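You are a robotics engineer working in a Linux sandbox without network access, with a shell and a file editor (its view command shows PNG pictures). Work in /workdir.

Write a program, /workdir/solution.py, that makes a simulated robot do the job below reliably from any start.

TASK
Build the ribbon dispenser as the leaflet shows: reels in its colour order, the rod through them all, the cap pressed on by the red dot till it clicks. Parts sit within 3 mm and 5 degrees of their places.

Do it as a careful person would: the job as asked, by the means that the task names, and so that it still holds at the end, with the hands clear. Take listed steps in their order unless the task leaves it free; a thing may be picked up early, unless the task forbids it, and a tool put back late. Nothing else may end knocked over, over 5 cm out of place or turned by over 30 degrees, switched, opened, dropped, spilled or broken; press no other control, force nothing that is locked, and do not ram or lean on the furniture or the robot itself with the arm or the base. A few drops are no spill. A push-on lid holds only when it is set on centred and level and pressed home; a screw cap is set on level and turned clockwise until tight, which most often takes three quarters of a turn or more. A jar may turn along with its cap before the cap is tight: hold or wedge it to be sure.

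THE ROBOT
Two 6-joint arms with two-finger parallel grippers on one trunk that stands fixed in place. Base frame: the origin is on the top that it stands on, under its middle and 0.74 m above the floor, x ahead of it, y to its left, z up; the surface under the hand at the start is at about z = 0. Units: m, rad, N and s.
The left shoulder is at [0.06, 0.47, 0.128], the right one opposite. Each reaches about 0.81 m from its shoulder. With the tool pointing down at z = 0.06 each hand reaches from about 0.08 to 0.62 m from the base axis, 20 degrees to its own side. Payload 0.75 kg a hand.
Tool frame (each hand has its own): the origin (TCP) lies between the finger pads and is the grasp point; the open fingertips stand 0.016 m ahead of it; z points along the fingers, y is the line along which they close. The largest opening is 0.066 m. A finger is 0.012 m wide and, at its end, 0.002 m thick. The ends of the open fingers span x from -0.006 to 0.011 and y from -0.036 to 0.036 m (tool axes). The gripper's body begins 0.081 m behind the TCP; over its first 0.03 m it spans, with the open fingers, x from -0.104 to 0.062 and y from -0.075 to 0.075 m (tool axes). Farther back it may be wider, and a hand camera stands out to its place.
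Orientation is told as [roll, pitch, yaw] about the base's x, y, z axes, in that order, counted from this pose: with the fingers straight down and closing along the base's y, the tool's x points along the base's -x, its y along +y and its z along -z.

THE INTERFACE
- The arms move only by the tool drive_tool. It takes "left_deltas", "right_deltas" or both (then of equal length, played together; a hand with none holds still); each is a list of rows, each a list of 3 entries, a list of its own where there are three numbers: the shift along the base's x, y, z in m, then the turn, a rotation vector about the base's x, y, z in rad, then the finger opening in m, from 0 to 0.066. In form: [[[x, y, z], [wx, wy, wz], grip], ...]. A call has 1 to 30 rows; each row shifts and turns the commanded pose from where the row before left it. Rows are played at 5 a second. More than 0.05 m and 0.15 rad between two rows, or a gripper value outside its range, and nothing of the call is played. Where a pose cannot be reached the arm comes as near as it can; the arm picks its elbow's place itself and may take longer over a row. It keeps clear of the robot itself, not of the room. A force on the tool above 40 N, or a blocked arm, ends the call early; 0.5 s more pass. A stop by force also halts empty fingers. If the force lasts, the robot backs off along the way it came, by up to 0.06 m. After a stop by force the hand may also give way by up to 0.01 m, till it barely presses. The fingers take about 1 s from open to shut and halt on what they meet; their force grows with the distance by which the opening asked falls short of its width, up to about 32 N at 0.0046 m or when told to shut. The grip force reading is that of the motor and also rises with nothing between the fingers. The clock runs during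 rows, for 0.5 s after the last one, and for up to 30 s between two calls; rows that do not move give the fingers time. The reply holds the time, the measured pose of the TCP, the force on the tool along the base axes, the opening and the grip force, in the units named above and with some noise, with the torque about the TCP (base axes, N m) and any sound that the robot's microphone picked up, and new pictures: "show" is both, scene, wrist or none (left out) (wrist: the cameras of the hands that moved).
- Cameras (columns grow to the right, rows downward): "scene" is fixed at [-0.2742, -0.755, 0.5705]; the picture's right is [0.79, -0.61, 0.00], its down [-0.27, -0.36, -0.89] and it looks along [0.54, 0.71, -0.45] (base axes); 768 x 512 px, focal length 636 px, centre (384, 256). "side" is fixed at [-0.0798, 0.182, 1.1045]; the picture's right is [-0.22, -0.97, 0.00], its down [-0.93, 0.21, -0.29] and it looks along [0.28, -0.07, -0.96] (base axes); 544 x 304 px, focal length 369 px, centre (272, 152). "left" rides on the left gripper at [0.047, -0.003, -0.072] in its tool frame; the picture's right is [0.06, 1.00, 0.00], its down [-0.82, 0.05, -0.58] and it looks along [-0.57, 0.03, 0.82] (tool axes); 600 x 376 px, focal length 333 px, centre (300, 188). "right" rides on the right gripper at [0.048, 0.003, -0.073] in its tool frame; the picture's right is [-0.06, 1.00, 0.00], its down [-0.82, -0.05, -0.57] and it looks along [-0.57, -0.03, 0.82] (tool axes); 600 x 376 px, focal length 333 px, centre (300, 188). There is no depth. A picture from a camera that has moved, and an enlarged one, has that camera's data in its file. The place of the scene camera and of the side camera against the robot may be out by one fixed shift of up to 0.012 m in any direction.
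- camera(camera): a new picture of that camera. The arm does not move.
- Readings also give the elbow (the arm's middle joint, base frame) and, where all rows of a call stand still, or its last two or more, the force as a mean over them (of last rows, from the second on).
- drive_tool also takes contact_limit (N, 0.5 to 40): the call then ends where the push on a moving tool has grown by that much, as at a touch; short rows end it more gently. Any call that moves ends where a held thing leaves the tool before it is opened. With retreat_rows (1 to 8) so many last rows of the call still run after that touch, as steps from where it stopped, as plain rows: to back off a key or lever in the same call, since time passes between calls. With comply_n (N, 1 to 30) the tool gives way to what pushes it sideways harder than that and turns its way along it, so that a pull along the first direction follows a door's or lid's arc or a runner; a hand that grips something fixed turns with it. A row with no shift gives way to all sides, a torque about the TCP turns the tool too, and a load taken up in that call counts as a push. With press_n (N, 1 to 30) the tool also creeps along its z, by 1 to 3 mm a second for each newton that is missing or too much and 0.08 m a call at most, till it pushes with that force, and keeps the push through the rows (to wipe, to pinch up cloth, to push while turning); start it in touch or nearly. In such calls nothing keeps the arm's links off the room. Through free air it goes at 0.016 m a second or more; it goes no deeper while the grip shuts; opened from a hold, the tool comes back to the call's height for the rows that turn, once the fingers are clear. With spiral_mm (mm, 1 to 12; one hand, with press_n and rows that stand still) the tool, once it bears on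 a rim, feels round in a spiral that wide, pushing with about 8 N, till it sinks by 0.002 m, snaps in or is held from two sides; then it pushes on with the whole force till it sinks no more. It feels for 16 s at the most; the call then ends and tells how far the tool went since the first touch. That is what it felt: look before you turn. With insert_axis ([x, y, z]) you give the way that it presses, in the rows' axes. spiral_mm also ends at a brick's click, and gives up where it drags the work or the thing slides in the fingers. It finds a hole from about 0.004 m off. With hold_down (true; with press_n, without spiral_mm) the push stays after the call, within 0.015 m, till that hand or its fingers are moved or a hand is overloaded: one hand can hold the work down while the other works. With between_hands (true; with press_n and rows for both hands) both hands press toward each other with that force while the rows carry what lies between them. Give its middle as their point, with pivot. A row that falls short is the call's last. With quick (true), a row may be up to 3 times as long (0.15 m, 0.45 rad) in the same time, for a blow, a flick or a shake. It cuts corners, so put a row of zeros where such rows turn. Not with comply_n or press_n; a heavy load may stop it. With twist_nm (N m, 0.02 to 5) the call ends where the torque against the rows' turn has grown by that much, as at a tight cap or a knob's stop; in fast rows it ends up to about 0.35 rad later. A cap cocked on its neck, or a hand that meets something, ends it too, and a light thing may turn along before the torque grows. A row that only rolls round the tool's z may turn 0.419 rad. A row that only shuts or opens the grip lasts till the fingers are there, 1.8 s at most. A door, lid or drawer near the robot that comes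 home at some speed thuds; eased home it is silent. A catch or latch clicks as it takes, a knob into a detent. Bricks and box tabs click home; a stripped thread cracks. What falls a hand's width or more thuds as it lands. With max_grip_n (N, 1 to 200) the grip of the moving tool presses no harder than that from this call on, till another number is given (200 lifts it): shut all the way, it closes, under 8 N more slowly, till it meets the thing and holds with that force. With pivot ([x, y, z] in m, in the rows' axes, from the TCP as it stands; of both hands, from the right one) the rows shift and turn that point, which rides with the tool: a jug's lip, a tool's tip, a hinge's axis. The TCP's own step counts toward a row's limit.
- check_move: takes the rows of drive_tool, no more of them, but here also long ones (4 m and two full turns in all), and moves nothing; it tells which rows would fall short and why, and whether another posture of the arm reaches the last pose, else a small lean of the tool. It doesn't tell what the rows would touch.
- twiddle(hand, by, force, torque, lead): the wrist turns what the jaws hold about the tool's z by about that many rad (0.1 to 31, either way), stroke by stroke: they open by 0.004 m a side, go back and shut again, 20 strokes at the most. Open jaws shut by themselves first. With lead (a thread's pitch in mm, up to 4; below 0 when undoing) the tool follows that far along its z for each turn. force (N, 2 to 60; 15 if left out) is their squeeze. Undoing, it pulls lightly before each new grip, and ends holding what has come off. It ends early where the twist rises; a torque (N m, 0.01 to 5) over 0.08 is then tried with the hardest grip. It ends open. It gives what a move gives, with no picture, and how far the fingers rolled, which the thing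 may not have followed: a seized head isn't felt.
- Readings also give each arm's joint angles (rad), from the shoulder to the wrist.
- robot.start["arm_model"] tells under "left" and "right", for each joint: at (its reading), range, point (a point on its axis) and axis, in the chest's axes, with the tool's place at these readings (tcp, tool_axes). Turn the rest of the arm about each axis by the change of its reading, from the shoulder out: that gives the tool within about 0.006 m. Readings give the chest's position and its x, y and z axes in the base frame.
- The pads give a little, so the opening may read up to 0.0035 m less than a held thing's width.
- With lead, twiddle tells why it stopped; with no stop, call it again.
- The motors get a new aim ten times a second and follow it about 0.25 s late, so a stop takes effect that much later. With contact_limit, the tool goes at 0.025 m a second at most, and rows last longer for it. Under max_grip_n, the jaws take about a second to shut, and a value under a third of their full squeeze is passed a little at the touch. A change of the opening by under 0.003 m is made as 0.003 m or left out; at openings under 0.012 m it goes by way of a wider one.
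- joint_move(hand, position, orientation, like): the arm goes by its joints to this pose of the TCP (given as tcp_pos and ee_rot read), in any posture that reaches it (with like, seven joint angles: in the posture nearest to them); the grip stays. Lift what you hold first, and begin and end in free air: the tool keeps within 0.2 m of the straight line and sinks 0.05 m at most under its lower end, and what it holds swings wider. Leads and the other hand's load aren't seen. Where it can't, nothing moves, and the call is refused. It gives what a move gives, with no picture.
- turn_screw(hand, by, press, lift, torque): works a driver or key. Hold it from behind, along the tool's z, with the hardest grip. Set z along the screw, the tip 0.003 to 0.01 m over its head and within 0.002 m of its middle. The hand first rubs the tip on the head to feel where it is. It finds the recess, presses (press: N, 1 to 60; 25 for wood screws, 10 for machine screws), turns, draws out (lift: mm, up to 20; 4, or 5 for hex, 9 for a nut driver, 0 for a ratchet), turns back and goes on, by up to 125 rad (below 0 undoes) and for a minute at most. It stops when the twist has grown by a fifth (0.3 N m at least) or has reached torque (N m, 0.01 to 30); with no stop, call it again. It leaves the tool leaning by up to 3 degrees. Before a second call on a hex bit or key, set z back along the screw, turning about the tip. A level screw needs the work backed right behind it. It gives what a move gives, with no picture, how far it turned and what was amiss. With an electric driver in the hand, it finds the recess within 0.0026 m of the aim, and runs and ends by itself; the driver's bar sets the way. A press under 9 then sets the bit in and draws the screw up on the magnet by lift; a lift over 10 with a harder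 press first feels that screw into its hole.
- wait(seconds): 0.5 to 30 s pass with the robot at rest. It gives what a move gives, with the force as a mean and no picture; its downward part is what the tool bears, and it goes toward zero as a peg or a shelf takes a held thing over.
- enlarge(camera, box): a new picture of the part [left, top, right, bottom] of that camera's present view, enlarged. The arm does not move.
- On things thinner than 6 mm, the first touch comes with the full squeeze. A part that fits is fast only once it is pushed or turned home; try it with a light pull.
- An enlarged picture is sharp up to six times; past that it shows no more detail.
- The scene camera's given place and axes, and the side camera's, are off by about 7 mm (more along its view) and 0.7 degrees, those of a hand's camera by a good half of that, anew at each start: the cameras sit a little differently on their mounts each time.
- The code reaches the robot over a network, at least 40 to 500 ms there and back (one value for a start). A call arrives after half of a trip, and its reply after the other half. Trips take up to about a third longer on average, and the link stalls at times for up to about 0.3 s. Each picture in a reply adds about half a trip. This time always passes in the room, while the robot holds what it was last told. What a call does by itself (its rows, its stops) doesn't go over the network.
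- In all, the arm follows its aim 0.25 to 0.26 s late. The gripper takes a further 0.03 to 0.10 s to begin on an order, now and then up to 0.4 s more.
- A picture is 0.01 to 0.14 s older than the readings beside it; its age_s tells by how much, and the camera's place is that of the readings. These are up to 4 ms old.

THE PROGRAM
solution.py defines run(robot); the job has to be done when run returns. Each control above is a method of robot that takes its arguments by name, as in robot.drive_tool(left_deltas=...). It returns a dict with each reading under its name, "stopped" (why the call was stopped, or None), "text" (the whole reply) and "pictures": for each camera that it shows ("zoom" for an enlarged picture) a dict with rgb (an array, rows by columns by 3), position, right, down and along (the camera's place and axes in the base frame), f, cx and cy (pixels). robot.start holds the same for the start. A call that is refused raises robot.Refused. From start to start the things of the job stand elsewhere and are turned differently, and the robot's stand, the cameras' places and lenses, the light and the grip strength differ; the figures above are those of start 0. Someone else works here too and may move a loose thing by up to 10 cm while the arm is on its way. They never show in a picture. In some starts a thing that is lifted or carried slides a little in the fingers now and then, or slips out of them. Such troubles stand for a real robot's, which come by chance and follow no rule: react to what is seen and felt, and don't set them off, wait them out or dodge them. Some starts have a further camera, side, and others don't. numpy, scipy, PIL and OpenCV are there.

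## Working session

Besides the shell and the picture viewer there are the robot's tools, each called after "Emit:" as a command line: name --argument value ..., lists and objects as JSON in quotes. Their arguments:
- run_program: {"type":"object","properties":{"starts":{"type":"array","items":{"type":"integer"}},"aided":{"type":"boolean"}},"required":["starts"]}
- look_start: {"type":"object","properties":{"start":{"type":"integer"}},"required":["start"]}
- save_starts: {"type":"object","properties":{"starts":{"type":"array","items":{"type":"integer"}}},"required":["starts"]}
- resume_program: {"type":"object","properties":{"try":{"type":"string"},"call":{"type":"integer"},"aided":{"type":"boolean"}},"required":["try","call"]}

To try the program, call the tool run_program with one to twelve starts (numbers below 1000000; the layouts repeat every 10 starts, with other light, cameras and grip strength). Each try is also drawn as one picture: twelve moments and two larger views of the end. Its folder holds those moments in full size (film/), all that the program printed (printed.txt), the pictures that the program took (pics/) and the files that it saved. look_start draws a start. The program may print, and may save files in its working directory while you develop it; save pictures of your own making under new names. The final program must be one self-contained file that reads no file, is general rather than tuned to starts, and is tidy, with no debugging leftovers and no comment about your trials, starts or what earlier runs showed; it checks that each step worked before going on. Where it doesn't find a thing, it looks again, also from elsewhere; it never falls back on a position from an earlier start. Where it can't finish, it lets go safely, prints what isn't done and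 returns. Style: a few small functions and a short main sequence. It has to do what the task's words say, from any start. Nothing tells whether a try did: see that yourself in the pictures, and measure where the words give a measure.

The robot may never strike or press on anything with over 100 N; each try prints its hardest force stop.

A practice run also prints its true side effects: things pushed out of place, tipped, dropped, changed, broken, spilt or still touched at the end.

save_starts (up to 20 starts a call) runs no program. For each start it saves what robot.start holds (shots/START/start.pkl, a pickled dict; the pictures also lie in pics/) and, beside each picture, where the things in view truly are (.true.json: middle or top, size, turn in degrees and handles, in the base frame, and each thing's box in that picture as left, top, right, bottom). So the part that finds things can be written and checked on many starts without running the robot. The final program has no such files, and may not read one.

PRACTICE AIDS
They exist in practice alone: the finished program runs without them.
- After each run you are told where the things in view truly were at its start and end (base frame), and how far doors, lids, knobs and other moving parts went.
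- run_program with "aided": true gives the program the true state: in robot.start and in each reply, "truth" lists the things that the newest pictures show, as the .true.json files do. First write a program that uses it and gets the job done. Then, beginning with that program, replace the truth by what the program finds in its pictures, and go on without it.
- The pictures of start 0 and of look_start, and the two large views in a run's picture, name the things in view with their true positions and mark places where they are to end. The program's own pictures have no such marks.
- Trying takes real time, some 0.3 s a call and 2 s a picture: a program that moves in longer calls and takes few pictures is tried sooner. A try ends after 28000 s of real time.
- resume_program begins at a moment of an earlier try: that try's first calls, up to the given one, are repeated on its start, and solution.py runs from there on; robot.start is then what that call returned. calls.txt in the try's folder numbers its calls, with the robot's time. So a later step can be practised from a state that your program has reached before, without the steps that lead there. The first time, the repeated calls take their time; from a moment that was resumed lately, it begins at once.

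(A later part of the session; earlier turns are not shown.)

```bash
cd /workdir/runs/018_start23; grep -v "learn" log.txt | cut -c1-230 | sed -n '75,175p'
```

```text
[c119 t221 p14] #42 sight left whole 0.94/571 [ 0.4 -0.   0.1  0.   0.4 -0.4] ['BASE 0.97/182 [ 0.6  0.5  0.4  0.4  0.4 -0.4]', 'CHEEK 0.00/0', 'CHEEK 0.99/79', 'REEL 0.94/313']
[c119 t221 p14] #43 measure blue reel [-1.1  0.2 -0.1  0.1 -0.2  0.2] ['REEL 0.94/314 [-1.1  0.2 -0.1  0.1 -0.2  0.2]']
[c119 t221 p14] placed blue reel True [-1.07  0.21 -0.07  0.13 -0.17  0.24]
[c120 t221 p14] hold (0, 0, 3) 20 0 margin 10
[c123 t227 p14] #44 pick green reel [-2.9  0.7  1.  -0.1  0.8 -0.2] z 38.7 ['REEL 0.95/358 [-2.9  0.7  1.  -0.1  0.8 -0.2]']
[c124 t227 p14] hold (0, 0, 3) 20 0 margin 10
[c131 t240 p14] grip 54.4 [-0.14  0.94 -0.41 -0.04 -0.08  0.12]
[c135 t249 p14] #45 sight left whole 0.98/205 [-0.5 -0.  -0.1  0.1 -0.3  0.2] ['BASE 0.99/182 [ 0.2  0.1 -0.2  0.1 -0.1 -0.1]', 'CHEEK 0.00/0', 'CHEEK 0.00/0', 'REEL 1.00/26']
[c135 t249 p14] #46 measure green reel [ 0.2 -0.1 -0.5 -0.4  0.   0.2] ['REEL 0.96/417 [ 0.2 -0.1 -0.5 -0.4  0.   0.2]']
[c135 t249 p14]    truth green satin reel est-true [4.25 0.09 0.19] yaw -63.0 tilt 0 est pitch -0.15
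[c137 t252 p15] #47 sight left whole 0.89/195 [0.2 0.2 0.4 0.  0.7 0.1] ['BASE 0.88/168 [-0.1  0.   0.   0.1  0.  -0.1]', 'CHEEK 0.00/0', 'CHEEK 1.00/27', 'REEL 0.00/0']
[c137 t252 p15] #48 measure green reel [-0.  -0.   0.   0.2 -0.   0. ] ['REEL 0.95/417 [-0.  -0.   0.   0.2 -0.   0. ]']
[c137 t252 p15]    truth green satin reel est-true [ 4.11 -0.38  0.48] yaw -63.0 tilt 1 est pitch 0.24
[c137 t252 p15] line up green reel [ 0.  0. 14.] [-0.51 -1.1  -0.21  0.29 -0.96 -0.28] in hand [   1.05   -0.07    3.3    -0.31 -160.02   -0.18]
[c141 t260 p15] lower [ 0.3   0.5  -0.23 -0.05  0.02  0.17] [ 0.4 -0.2  0.9]
[c146 t267 p15] #49 sight left whole 0.97/767 [ 0.2 -0.6 -0.3 -0.3 -0.4 -0.1] ['BASE 0.98/188 [-0.   0.1  0.2  0.2 -0.2 -0.1]', 'CHEEK 0.00/0', 'CHEEK 0.99/64', 'REEL 0.97/320', 'REEL 0.97/192']
[c146 t267 p15] #50 measure green reel [-0.   0.1 -0.  -0.1 -0.2  0.1] ['REEL 0.96/320 [-0.   0.1 -0.  -0.1 -0.2  0.1]']
[c146 t267 p15] placed green reel True [-0.02  0.07 -0.01 -0.11 -0.17  0.08]
[c147 t267 p15] hold (0, 0, 3) 20 0 margin 10
[c151 t277 p15] #51 pick yellow reel [-1.1  0.2  0.6  0.   0.1  0.9] z 38.9 ['REEL 0.96/346 [-1.1  0.2  0.6  0.   0.1  0.9]']
[c152 t277 p15] hold (0, 0, 3) 20 0 margin 10
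[c161 t293 p15] grip 54.1 [ 0.83  0.66  0.24 -0.04 -0.22  0.15]
[c166 t305 p15] #52 sight left whole 0.97/179 [ 0.4  0.2 -0.1  0.  -0.7  0.3] ['BASE 0.97/149 [ 0.   0.  -0.   0.  -0.3  0. ]', 'CHEEK 0.00/0', 'CHEEK 0.00/0', 'REEL 1.00/29', 'REEL 0.00/0']
[c166 t305 p15] #53 measure yellow reel [ 0.4 -0.   0.5 -0.4  0.  -0. ] ['REEL 0.96/415 [ 0.4 -0.   0.5 -0.4  0.  -0. ]']
[c166 t305 p15]    truth yellow satin reel est-true [ 4.64 -0.16  0.18] yaw -63.0 tilt 0 est pitch -0.01
[c168 t308 p15] #54 sight left whole 0.94/427 [-0.3  0.6  0.1  0.1  0.6 -0.3] ['BASE 0.88/188 [ 0.  -0.   0.2  0.2 -0.2 -0.1]', 'CHEEK 0.00/0', 'CHEEK 0.98/42', 'REEL 1.00/27', 'REEL 1.00/158']
[c168 t308 p15] #55 measure yellow reel [-0.   0.   0.  -0.2 -0.   0. ] ['REEL 0.96/416 [-0.   0.   0.  -0.2 -0.   0. ]']
[c168 t308 p15]    truth yellow satin reel est-true [4.78 0.37 0.52] yaw -62.0 tilt 0 est pitch 0.46
[c168 t308 p15] line up yellow reel [ 0.  0. 14.] [ 0.15 -0.87 -2.09 -0.3  -0.62  0.3 ] in hand [   0.5    -0.01    2.41   -0.11 -160.03   -0.76]
[c172 t315 p15] lower [-0.29  0.2  -0.16  0.06  0.04  0.03] [-1.9  7.4 -2.1]
[c177 t323 p16] #56 sight left whole 0.99/929 [-0.2 -0.6 -0.3 -0.2 -0.2 -0.1] ['BASE 0.98/212 [ 0.2  0.   0.  -0.  -0.  -0. ]', 'CHEEK 0.00/0', 'CHEEK 0.97/54', 'REEL 0.98/318', 'REEL 1.00/193', 'REEL 1.00/155']
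[c177 t323 p16] #57 measure yellow reel [-0.3 -0.1  0.1 -0.   0.  -0. ] ['REEL 0.98/318 [-0.3 -0.1  0.1 -0.   0.  -0. ]']
[c177 t323 p16] placed yellow reel True [-0.3  -0.07  0.08 -0.01  0.02 -0.  ]
[c178 t323 p16] hold (0, 0, 3) 20 0 margin 10
[c181 t330 p16] #58 pick red reel [-2.3  0.4  0.2  0.   0.5  0.2] z 38.4 ['REEL 0.95/347 [-2.3  0.4  0.2  0.   0.5  0.2]']
[c182 t330 p16] hold (0, 0, 3) 20 0 margin 10
[c186 t338 p16] grip 54.1 [ 0.05  0.18  0.64 -0.21  0.08 -0.08]
[c190 t346 p16] #59 sight left whole 0.96/202 [ 0.  -0.   0.6  0.2 -0.4  0.2] ['BASE 0.95/137 [0.  0.  0.  0.1 0.1 0. ]', 'CHEEK 1.00/7', 'CHEEK 0.00/0', 'REEL 1.00/57', 'REEL 0.00/0', 'REEL 0.00/0']
[c190 t346 p17] #60 measure red reel [ 0.2 -0.   3.1  0.5 -1.5  0.1] ['REEL 0.95/412 [-4.7 -0.   2.1  0.5  6.9  0.1]']
[c190 t346 p17]    truth red satin reel est-true [4.15 0.48 0.68] yaw -63.0 tilt 2 est pitch 2.03
[c192 t350 p18] #61 sight left whole 0.95/616 [-0.5  0.3 -0.4  0.   0.4 -0.1] ['BASE 0.98/117 [-0.1 -0.   0.3  0.  -0.  -0.2]', 'CHEEK 0.88/167', 'CHEEK 0.97/38', 'REEL 0.00/0', 'REEL 0.99/144', 'REEL 0.99/146']
[c192 t350 p18] #62 measure red reel [-0.  -0.   0.   0.1  0.   0. ] ['REEL 0.94/276 [-0.  -0.   0.   0.1  0.   0. ]']
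[c192 t350 p18]    truth red satin reel est-true [4.17 0.63 0.47] yaw -63.0 tilt 0 est pitch 0.52
[c192 t350 p18] line up red reel [ 6.  0. 14.] [ 0.   -0.34 -0.96  0.08 -0.51  0.02] in hand [  -0.21   -0.05   -0.08   -0.06 -161.49    0.81]
[c200 t365 p18] lower [ 1.16  1.12  0.44 -0.17 -0.27  0.27] [ 0.5 -2.3 -1. ]
[c204 t370 p18] #63 sight left whole 0.93/1056 [ 1.4 -0.6  0.3 -0.2 -0.2 -0. ] ['BASE 0.98/187 [ 0.2  0.   0.1  0.1 -0.1 -0. ]', 'CHEEK 0.89/131', 'CHEEK 0.99/43', 'REEL 0.97/213', 'REEL 0.98/183', 'REEL 0.99/151', 'REEL 0.99/131'
[c204 t370 p18] #64 measure red reel [ 1.5  0.1 -0.  -0.1 -0.2  0. ] ['REEL 0.97/213 [ 1.5  0.1 -0.  -0.1 -0.2  0. ]']
[c204 t370 p18] placed red reel True [ 1.46  0.08 -0.03 -0.06 -0.18  0.  ]
[c209 t380 p20] #65 rest ['ROD_REST 0.94/131 [ 0.1  0.   0.4  0.3 -0.1 -0. ]']
[c209 t380 p20] #66 rod ['ROD 0.94/124 [ 0.6 -0.9 -0.1  0.   0.1  0. ]']
[c210 t380 p20] hold (52, 0, 6) 15 0 margin 10
[c217 t395 p20] #67 pick rest ['ROD_REST 0.94/199 [-2.1  1.3 -1.3  0.6  0.4 -0.2]']
[c217 t395 p20] #68 pick rod [-2.7  1.9 -0.8  0.7  0.5 -0.8] z 24.1 ['ROD 0.94/123 [-0.8  0.5 -0.2  0.1  0.1 -0.5]']
[c218 t395 p20] hold (52, 0, 6) 15 0 margin 10
[c221 t402 p20] grip 6.8 [ 0.03  0.2  -0.76  0.05 -0.19  0.07]
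[c229 t419 p21] #69 sight right whole 0.98/845 [-0.9 -1.3  0.6  0.1 -0.5 -0.2] ['BASE 0.98/216 [ 0.   0.8  1.4  0.4 -0.1  0.1]', 'CHEEK 1.00/46', 'CHEEK 0.98/69', 'REEL 1.00/120', 'REEL 0.98/140', 'REEL 0.99/126', 'REEL 0.96/127']
[c230 t419 p21] #70 sight left whole 0.98/338 [ 0.1  1.4 -0.7 -0.5  0.8  0. ] ['BASE 1.00/11 [-0.4 -0.3  0.2 -0.1  0.  -0. ]', 'CHEEK 0.99/26', 'CHEEK 0.87/16', 'REEL 0.98/63', 'REEL 1.00/74', 'REEL 0.96/68', 'REEL 0.97/68']
[c230 t419 p21] #71 measure rod [-0.5 -0.2 -0.5 -0.  -0.1  0.3] ['ROD 0.98/162 [-0.5 -0.2 -0.5 -0.  -0.1  0.3]']
[c230 t419 p21] #72 measure rod [-0.5 -0.2 -0.5 -0.  -0.1  0.3] ['ROD 0.98/162 [-0.5 -0.2 -0.5 -0.  -0.1  0.3]']
[c230 t419 p21]    truth reel rod est-true [5.09 1.57 0.13] yaw 25.0 tilt 89 est pitch 0.7
[c233 t424 p21] #73 sight right whole 0.98/848 [ 0.2 -1.2  0.3  0.4 -0.8 -0. ] ['BASE 0.98/215 [ 0.   0.8  1.4  0.4 -0.1  0.1]', 'CHEEK 1.00/46', 'CHEEK 0.98/70', 'REEL 1.00/120', 'REEL 0.99/140', 'REEL 0.98/127', 'REEL 0.96/127']
[c234 t424 p22] #74 sight left whole 1.00/59 [ 0.9  1.3  0.6 -0.3 -0.  -0. ] ['BASE 1.00/17 [ 0.3  0.1 -0.  -0.1 -0.   0.1]', 'CHEEK 1.00/36', 'CHEEK 0.00/0', 'REEL 1.00/6', 'REEL 0.00/0', 'REEL 0.00/0', 'REEL 0.00/0']
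[c234 t424 p22] #75 measure rod [ 1.   0.3 -2.2 -0.  -0.7 -0.1] ['ROD 0.97/159 [ 1.   0.3 -2.2 -0.  -0.7 -0.1]']
[c234 t424 p22] #76 measure rod [ 1.   0.3 -2.2 -0.  -0.7 -0.1] ['ROD 0.97/159 [ 1.   0.3 -2.2 -0.  -0.7 -0.1]']
[c234 t424 p22]    truth reel rod est-true [ 5.04  0.54 -1.13] yaw 27.0 tilt 90 est pitch 0.64
[c234 t424 p22] line up rod [-222.    0.    0.] [ 1.08 -0.28  1.46 -0.29  0.09  0.06] in hand [  51.98    0.07   -4.88   -0.25 -165.73   -0.  ]
[c237 t429 p22] #77 sight right whole 0.98/847 [-0.7 -1.2 -0.9  0.2 -0.   0. ] ['BASE 0.98/215 [ 0.   0.8  1.5  0.4 -0.1  0.1]', 'CHEEK 1.00/46', 'CHEEK 0.97/70', 'REEL 1.00/119', 'REEL 0.99/140', 'REEL 0.98/128', 'REEL 0.96/127']
[c238 t429 p22] #78 sight left whole 1.00/67 [ 0.8  1.2  1.3 -0.3 -0.2  0.1] ['BASE 1.00/14 [-0.1 -0.1  0.3 -0.1 -0.1  0. ]', 'CHEEK 1.00/34', 'CHEEK 0.00/0', 'REEL 1.00/19', 'REEL 1.00/2', 'REEL 0.00/0', 'REEL 0.00/0']
[c238 t429 p22] #79 measure rod [-0.8  0.1  0.4 -0.   0.1 -0.1] ['ROD 0.99/149 [-0.8  0.1  0.4 -0.   0.1 -0.1]']
[c238 t429 p22] #80 measure rod [-0.8  0.1  0.4 -0.   0.1 -0.1] ['ROD 0.99/149 [-0.8  0.1  0.4 -0.   0.1 -0.1]']
[c238 t429 p22]    truth reel rod est-true [ 4.88  1.88 -0.64] yaw 27.0 tilt 90 est pitch 0.72
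[c238 t429 p22] line up rod [-190.    0.    0.] [-0.76  0.71  0.99 -0.    0.2  -0.07] in hand [  52.7     0.13   -5.43   -0.17 -165.65   -0.04]
[c239 t433 p22] enter rod [-177.33   -0.97   -0.28    0.01    0.     -0.13] [-0.5 -3.2  0.8]
[c240 t433 p23] #81 sight right whole 0.98/847 [-0.7 -1.2 -1.5  0.3  0.2 -0.1] ['BASE 0.97/215 [ 0.   0.8  1.4  0.4 -0.1  0.1]', 'CHEEK 1.00/46', 'CHEEK 0.97/69', 'REEL 0.99/120', 'REEL 0.98/140', 'REEL 0.99/127', 'REEL 0.97/127']
[c241 t433 p23] #82 sight left whole 0.99/94 [ 0.8  0.8  0.7 -0.2  0.2  0.2] ['BASE 1.00/13 [ 0.5  0.   0.  -0.1 -0.2  0. ]', 'CHEEK 1.00/44', 'CHEEK 0.00/0', 'REEL 0.99/32', 'REEL 1.00/4', 'REEL 0.00/0', 'REEL 0.00/0']
[c241 t433 p23]    truth reel rod est-true [ 4.26  1.05 -1.41] yaw 24.0 tilt 89 est pitch 0.91
[c241 t433 p23] entered rod [-177.69   -0.09   -1.34   -0.03   -0.38   -0.22] in hand [  52.7     0.13   -5.43   -0.17 -165.65   -0.04]
[c242 t437 p23] slide -155.43 [-156.37    0.67   -1.06    0.02   -0.06   -0.11] [-1.   5.8 -2.8]
[c243 t437 p23] #83 sight left whole 0.99/139 [ 0.  -0.3  0.7 -0.2 -0.4 -0.3] ['BASE 1.00/9 [ 0.5 -0.2  0.2 -0.1 -0.3 -0.1]', 'CHEEK 1.00/52', 'CHEEK 0.00/0', 'REEL 0.99/53', 'REEL 1.00/10', 'REEL 0.56/1', 'REEL 0.00/0']
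[c243 t437 p23] slid -155.43 [-156.1    -0.3     0.04    0.26    0.37    0.15]
[c244 t440 p23] slide -133.17 [-132.21   -0.8    -0.9     0.01    0.09    0.19] [-1.3 -3.   0.3]
[c245 t440 p23] #84 sight left whole 0.99/200 [-0.9  0.9 -1.3 -0.1  0.9  0.4] ['BASE 0.95/6 [-0.  -0.1  0.1 -0.  -0.1 -0.1]', 'CHEEK 1.00/48', 'CHEEK 0.00/0', 'REEL 0.99/98', 'REEL 0.99/44', 'REEL 1.00/5', 'REEL 0.00/0']
[c245 t440 p23] slid -133.17 [-132.02   -0.19   -3.07    0.14   -0.84   -0.22]
[c246 t442 p23] slide -110.92 [-111.13    0.4    -1.63   -0.02    0.02   -0.01] [-1.2  2.2 -1.1]
[c247 t442 p24] #85 sight left whole 0.99/224 [-0.1 -0.5 -0.   0.1 -0.2 -0.3] ['BASE 0.80/1 [ 0.5 -0.3  0.4 -0.  -0.4 -0.2]', 'CHEEK 1.00/46', 'CHEEK 0.00/0', 'REEL 1.00/92', 'REEL 0.99/73', 'REEL 0.98/10', 'REEL 1.00/1']
[c247 t442 p24] slid -110.92 [-110.94   -0.12   -0.95   -0.08    0.22    0.31]
[c248 t445 p24] slide -88.66 [-88.5   -0.78  -0.67  -0.01  -0.1    0.19] [-0.5  1.  -1.3]
[c249 t445 p24] #86 sight left whole 0.99/292 [-0.4  0.7  0.   0.7  0.   0.1] ['BASE 1.00/16 [ 0.1 -0.   0.2  0.1 -0.3 -0.1]', 'CHEEK 0.98/40', 'CHEEK 0.56/1', 'REEL 1.00/81', 'REEL 1.00/96', 'REEL 0.97/53', 'REEL 1.00/7']
[c249 t445 p24] slid -88.66 [-88.11  -0.64  -0.84  -0.68  -0.12   0.1 ]
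[c250 t448 p24] slide -66.4 [-66.66   1.19  -0.32   0.     0.12  -0.07] [ 0.2  4.  -2.4]
[c251 t448 p24] #87 sight left whole 0.94/408 [-0.3  0.2  0.  -0.3  0.2 -0.1] ['BASE 0.82/107 [ 0.1 -0.1  0.1 -0.1 -0.2 -0.1]', 'CHEEK 1.00/33', 'CHEEK 1.00/2', 'REEL 0.99/65', 'REEL 1.00/89', 'REEL 0.99/90', 'REEL 0.93/16']
[c251 t448 p24] slid -66.4 [-66.58   0.64  -0.83   0.26  -0.09  -0.  ]
[c256 t457 p25] #88 sight right whole 0.96/899 [ 0.6 -1.6 -0.8 -0.1 -0.9  0.1] ['BASE 0.98/216 [-0.   1.   1.9  0.4 -0.   0.1]', 'CHEEK 1.00/45', 'CHEEK 0.96/69', 'REEL 0.99/121', 'REEL 0.98/133', 'REEL 0.98/126', 'REEL 0.95/127',
[c257 t457 p25] #89 sight left whole 0.91/904 [-0.2  0.8  0.4  0.   0.8 -0.2] ['BASE 0.96/166 [ 0.3 -0.1 -0.  -0.  -0.1 -0.1]', 'CHEEK 1.00/100', 'CHEEK 0.95/31', 'REEL 0.99/143', 'REEL 1.00/125', 'REEL 0.98/109', 'REEL 0.99/96', 
[c257 t457 p25] #90 measure rod [ 0.4 -0.5 -2.8 -0.  -1.4 -0. ] ['ROD 0.89/188 [ 0.4 -0.5 -2.8 -0.  -1.4 -0. ]']
[c257 t457 p25] #91 measure rod [ 0.4 -0.5 -2.8 -0.  -1.4 -0. ] ['ROD 0.89/188 [ 0.4 -0.5 -2.8 -0.  -1.4 -0. ]']
[c257 t457 p25] rod [-66.19   0.15  -3.62   0.22  -1.53  -0.05]
[c266 t475 p25] grip 19.0 [ 0.29 -0.6   0.15  0.07  0.18 -0.15]
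[c267 t477 p25] slide -49.59 [-50.87  -0.21   0.07  -0.06   0.04  -0.1 ] [ 0.5  4.2 -2.8]
[c268 t477 p26] #92 sight left whole 0.96/449 [ 1.2  0.4 -0.1  0.1  0.3  0.4] ['BASE 0.79/1 [ 0.3 -0.1  0.2  0.  -0.   0. ]', 'CHEEK 0.99/76', 'CHEEK 1.00/2', 'REEL 0.99/120', 'REEL 0.98/124', 'REEL 0.97/87', 'REEL 1.00/20']
[c268 t477 p26] slid -49.59 [-52.26   0.29  -0.69  -0.13  -0.3   -0.46]
```

View /workdir/runs/018_start23/film.png

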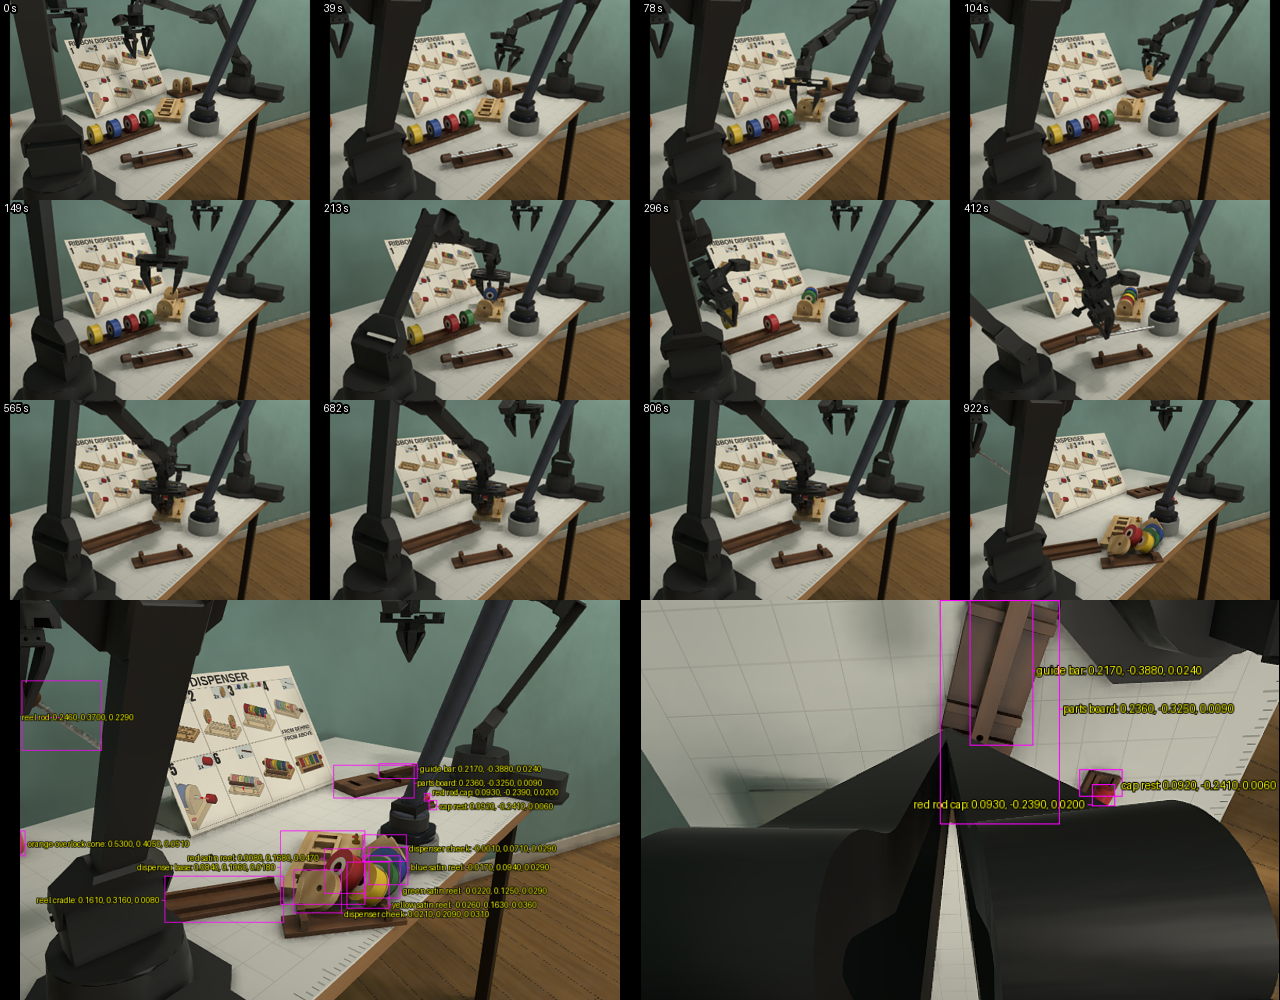

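```bash
cd /workdir/runs/018_start23; grep -v "learn" log.txt | cut -c1-200 | sed -n '176,260p'
```

```text
[c269 t480 p26] slide -33.0 [-33.56  -0.14  -0.56  -0.21   0.12  -0.05] [-0.8  4.5 -3.4]
[c270 t480 p26] #93 sight left whole 0.98/489 [ 0.1  0.  -0.1 -0.  -0.4 -0.2] ['BASE 1.00/1 [ 0.1 -0.1 -0.  -0.1  0.  -0. ]', 'CHEEK 0.99/71', 'CHEEK 1.00/7', 'REEL 0.99/145', 'REEL 0.99/131', 'REEL 0
[c270 t480 p26] slid -33.0 [-33.35  -0.48   0.35  -0.21   0.51   0.11]
[c272 t482 p26] #94 sight right whole 0.94/833 [-0.9 -1.5 -0.9 -0.2 -0.6 -0.1] ['BASE 0.96/218 [ 0.2  1.3  2.4  0.5 -0.   0.1]', 'CHEEK 0.99/47', 'CHEEK 0.96/69', 'REEL 0.98/121', 'REEL 0.98/137', 'RE
[c273 t482 p26] #95 sight left whole 0.98/515 [0.1 1.2 1.  0.4 0.7 0. ] ['BASE 0.89/5 [ 0.1 -0.1  0.2  0.  -0.1 -0.1]', 'CHEEK 0.99/69', 'CHEEK 1.00/11', 'REEL 0.99/144', 'REEL 0.99/131', 'REEL 0.97/1
[c273 t482 p26]    truth reel rod est-true [ 2.07 -0.98 -1.1 ] yaw 26.0 tilt 89 est pitch -0.02
[c273 t482 p26] line up rod [-30.   0.   0.] [ 1.47  0.25 -0.67 -0.   -0.11  0.14] in hand [ -14.41    0.57    4.94    0.19 -160.18    0.13]
[c276 t487 p27] #96 sight right whole 0.94/836 [-0.  -1.1 -1.1 -0.4 -0.7 -0. ] ['BASE 0.97/218 [ 0.2  1.4  2.5  0.5 -0.   0.1]', 'CHEEK 1.00/47', 'CHEEK 0.97/69', 'REEL 0.99/121', 'REEL 0.98/137', 'RE
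[c277 t487 p27] #97 sight left whole 0.97/515 [0.2 0.9 0.6 0.3 0.7 0.1] ['BASE 0.97/5 [ 0.  -0.1 -0.   0.1  0.  -0.1]', 'CHEEK 0.99/71', 'CHEEK 1.00/11', 'REEL 0.99/146', 'REEL 0.99/133', 'REEL 0.96/1
[c277 t487 p27]    truth reel rod est-true [ 2.48 -1.57 -1.25] yaw 26.0 tilt 90 est pitch -0.25
[c277 t487 p27] line up rod [-30.   0.   0.] [ 0.25 -0.51 -0.05 -0.02  0.14  0.04] in hand [ -14.41    0.57    4.94    0.19 -160.18    0.13]
[c278 t490 p27] enter rod [-19.48   0.17   0.11   0.11   0.11  -0.1 ] [-0.8  5.4 -2.9]
[c279 t490 p27] #98 sight right whole 0.94/848 [-0.3 -1.1 -0.8 -0.4 -0.3 -0.2] ['BASE 0.97/216 [-0.2  0.5  0.9  0.4 -0.6  0.3]', 'CHEEK 0.99/46', 'CHEEK 0.96/67', 'REEL 0.99/122', 'REEL 0.99/136', 'RE
[c280 t490 p28] #99 sight left whole 0.97/546 [-0.7  1.4  1.   0.6  0.3  0.3] ['BASE 0.95/17 [-0.  -0.1  0.   0.1 -0.  -0.1]', 'CHEEK 0.94/63', 'CHEEK 1.00/11', 'REEL 0.99/145', 'REEL 1.00/136', 'REEL
[c280 t490 p28]    truth reel rod est-true [ 2.31 -0.72 -1.05] yaw 27.0 tilt 90 est pitch -0.21
[c280 t490 p28] entered rod [-18.49   0.04  -0.17  -0.09   0.11  -0.19] in hand [ -14.41    0.57    4.94    0.19 -160.18    0.13]
[c281 t494 p28] slide -0.5 [-0.73  0.39  0.71  0.1   0.07 -0.32] [ 1.1 -1.7 -1.4]
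[c282 t494 p28] #100 sight left whole 0.96/669 [ 0.1 -0.5  0.1 -0.2  0.1 -0.1] ['BASE 0.85/108 [ 0.1 -0.1 -0.1 -0.1  0.  -0.1]', 'CHEEK 1.00/42', 'CHEEK 1.00/12', 'REEL 1.00/134', 'REEL 0.99/145', 'RE
[c282 t494 p28] slid -0.5 [-0.97  0.48  0.48  0.28 -0.01 -0.18]
[c286 t502 p28] #101 cap ['CAP 0.95/36 [ 0.1  0.1 -0.1  0.  -0.5  1.6]']
[c287 t502 p28] hold (4, 0, 10) 20 0 margin 10
[c291 t511 p29] #102 pick cap [11.9  4.5 -8.6 -0.   1.1  2. ] z 11.5 ['CAP 0.61/85 [ 1.9 -0.5  0.3 -0.   1.1  2. ]']
[c292 t511 p29] hold (4, 0, 10) 20 0 margin 10
[c294 t514 p30] #103 pick cap [-4.6 -5.2  7.2 -0.  -0.4 -1.7] z 18.8 ['CAP 0.62/85 [ 0.4 -0.2 -1.3 -0.  -0.4 -1.7]']
[c295 t514 p30] hold (4, 0, 10) 20 0 margin 10
[c298 t519 p30] #104 pick cap [ 3.8 -0.4  1.3 -0.   0.8 -2.5] z 20.1 ['CAP 0.61/87 [-1.2 -0.4  0.  -0.   0.8 -2.5]']
[c299 t519 p30] hold (4, 0, 10) 20 0 margin 10
[c304 t529 p30] grip 24.1 [ 0.82 -0.28 -0.27  0.16  0.22  0.2 ]
[c309 t541 p31] #105 sight right whole 0.98/635 [ 0.2  1.   0.1 -0.3 -0.   0.2] ['BASE 0.98/8 [ 0.1 -0.   0.3  0.   0.2  0. ]', 'CHEEK 1.00/37', 'CHEEK 1.00/78', 'REEL 1.00/95', 'REEL 0.99/121', 'REEL
[c309 t541 p31] #106 measure cap [-6.2  1.8 -3.7 -0.  24.  -1.1] ['CAP 0.59/89 [-0.7  1.8 -2.5  0.2  3.  -1. ]']
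[c309 t541 p31]    truth reel rod est-true [ 2.59 -0.65 -0.13] yaw 30.0 tilt 91 est pitch -0.16
[c309 t541 p31]    truth red rod cap est-true [  8.29 -13.44   1.41] yaw -60.0 tilt 90 est pitch -0.18
[c318 t556 p37] #107 sight right whole 0.78/598 [-12.9   0.    2.5   0.2  -1.8   0.4] ['BASE 0.28/6 [ 2.8  0.2  0.4 -0.1 -0.5 -0. ]', 'CHEEK 1.00/9', 'CHEEK 0.42/87', 'REEL 1.00/83', 'REEL 0.91/98', '
[c318 t556 p38] #108 measure cap [ 5.4 -0.4  4.3  0.3 17.3  0.7] ['CAP 0.51/110 [ 0.8 -0.4  1.5  0.2  6.8  0.7]']
[c318 t556 p38]    truth reel rod est-true [ 2.59 -2.65 -5.13] yaw 17.0 tilt 87 est pitch -0.16
[c318 t556 p38]    truth red rod cap est-true [  7.27 -12.73  -0.86] yaw 112.0 tilt 92 est pitch -0.01
[c318 t556 p38] line up cap [17.5  0.   0. ] [12.79 -2.86 -7.34 -0.26  1.62 -0.19] in hand [  -0.34   -0.     10.77 -177.27    0.     31.26]
[c321 t567 p44] #109 sight right whole 0.55/545 [-17.    0.2   2.1  -0.1  -2.3  -0.2] ['BASE 1.00/2 [ 1.1 -0.   0.3 -0.  -0.5  0.1]', 'CHEEK 1.00/9', 'CHEEK 0.14/91', 'REEL 1.00/64', 'REEL 0.90/91', '
[c321 t567 p44] TROUBLE cap the base is not where it was
[c338 t607 p55] #110 base ['None 0.78/647 [ 1.2  0.1  1.   0.6 -0.6 -0.1]']
[c341 t623 p68] #111 base ['None 0.76/608 [ 0.  -0.1 -0.1 -0.5 -0.1 -0.2]']
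[c344 t640 p79] #112 base ['None 0.71/564 [-0.5  4.  -1.3  2.9 -0.1 -3.4]']
[c347 t657 p83] #113 base ['None 0.79/188 [ 10.7  10.9   1.5   1.3  -5.1 -11.2]']
[c350 t666 p95] #114 base ['None 0.67/489 [ 5.8  8.5  1.8 16.1 -2.   4.5]']
[c353 t684 p108] #115 base ['None 0.70/609 [-0.  -1.1 -0.  -2.  -0.1 -0.2]']
[c353 t684 p109] TROUBLE cap the base is not found
[c358 t704 p122] #116 base ['None 0.79/639 [ 0.8 -0.3  1.  -0.1 -0.5 -0.1]']
[c361 t722 p135] #117 base ['None 0.76/610 [ 0.1 -0.1 -0.  -0.3 -0.1 -0. ]']
[c364 t740 p147] #118 base ['None 0.75/604 [ 16.  -17.7  23.8  -4.5  -2.6   2.6]']
[c367 t757 p152] #119 base ['None 0.72/191 [-2.8  7.   4.7  3.6  4.3  1.8]']
[c371 t769 p164] #120 base ['None 0.66/509 [ 4.4  9.5  5.6 12.4 -1.3  4.8]']
[c374 t786 p176] #121 base ['None 0.70/614 [-0.1 -0.9 -0.4 -1.6 -0.1 -0. ]']
[c374 t786 p176] TROUBLE cap the base is not found
[c379 t806 p190] #122 base ['None 0.80/647 [-0.2 -0.7  1.3 -0.3  0.7  0.3]']
[c382 t825 p197] #123 sight right whole 0.76/806 [ 2.3 10.3 -6.5  6.7 -2.4  0.1] ['BASE 0.62/195 [ 0.2 -0.  -0.3  0.1 -0.5  0.2]', 'CHEEK 0.95/40', 'CHEEK 0.50/90', 'REEL 0.87/57', 'REEL 0.99/114', 'R
[c385 t837 p204] #124 sight right whole 0.73/873 [-6.  -2.6 -4.5 -1.4  0.7 -0. ] ['BASE 0.57/147 [-2.9 -0.5 -1.7 -0.5 -0.  -0.1]', 'CHEEK 0.97/45', 'CHEEK 0.49/104', 'REEL 0.93/59', 'REEL 1.00/128', '
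[c386 t837 p204] hold (4, 0, 10) 20 0 margin 10
[c390 t851 p204] #125 pick cap [ 1.   4.3  1.6  0.  -0.   4.1] z 21.6 ['CAP 0.65/85 [ 1.  -0.7  1.6  0.  -0.   4.1]']
[c391 t851 p205] hold (4, 0, 10) 20 0 margin 10
[c395 t860 p205] grip 0.0 [ 0.21 -0.24 -0.61 -0.    0.26  0.09]
[c395 t860 p205] TROUBLE cap the fingers did not get hold
[c400 t867 p205] hold (4, 0, 10) 20 0 margin 10
[c403 t871 p205] #126 pick cap [ 0.9 -4.1 -1.1  0.   1.  -4.9] z 20.5 ['CAP 0.61/84 [ 0.9  0.9  0.5  0.   1.  -4.9]']
[c404 t871 p205] hold (4, 0, 10) 20 0 margin 10
[c412 t886 p205] grip 0.0 [-0.36 -0.22 -0.94  0.08 -0.02 -0.22]
[c412 t886 p205] TROUBLE cap the fingers did not get hold
[c420 t907 p205]   << drive_tool {'left hand out of reach, approached as far as the arm can': "row 3 (row 3: the arm would meet the robot's body; short by 0.015 m and 0.0 rad)"}
```

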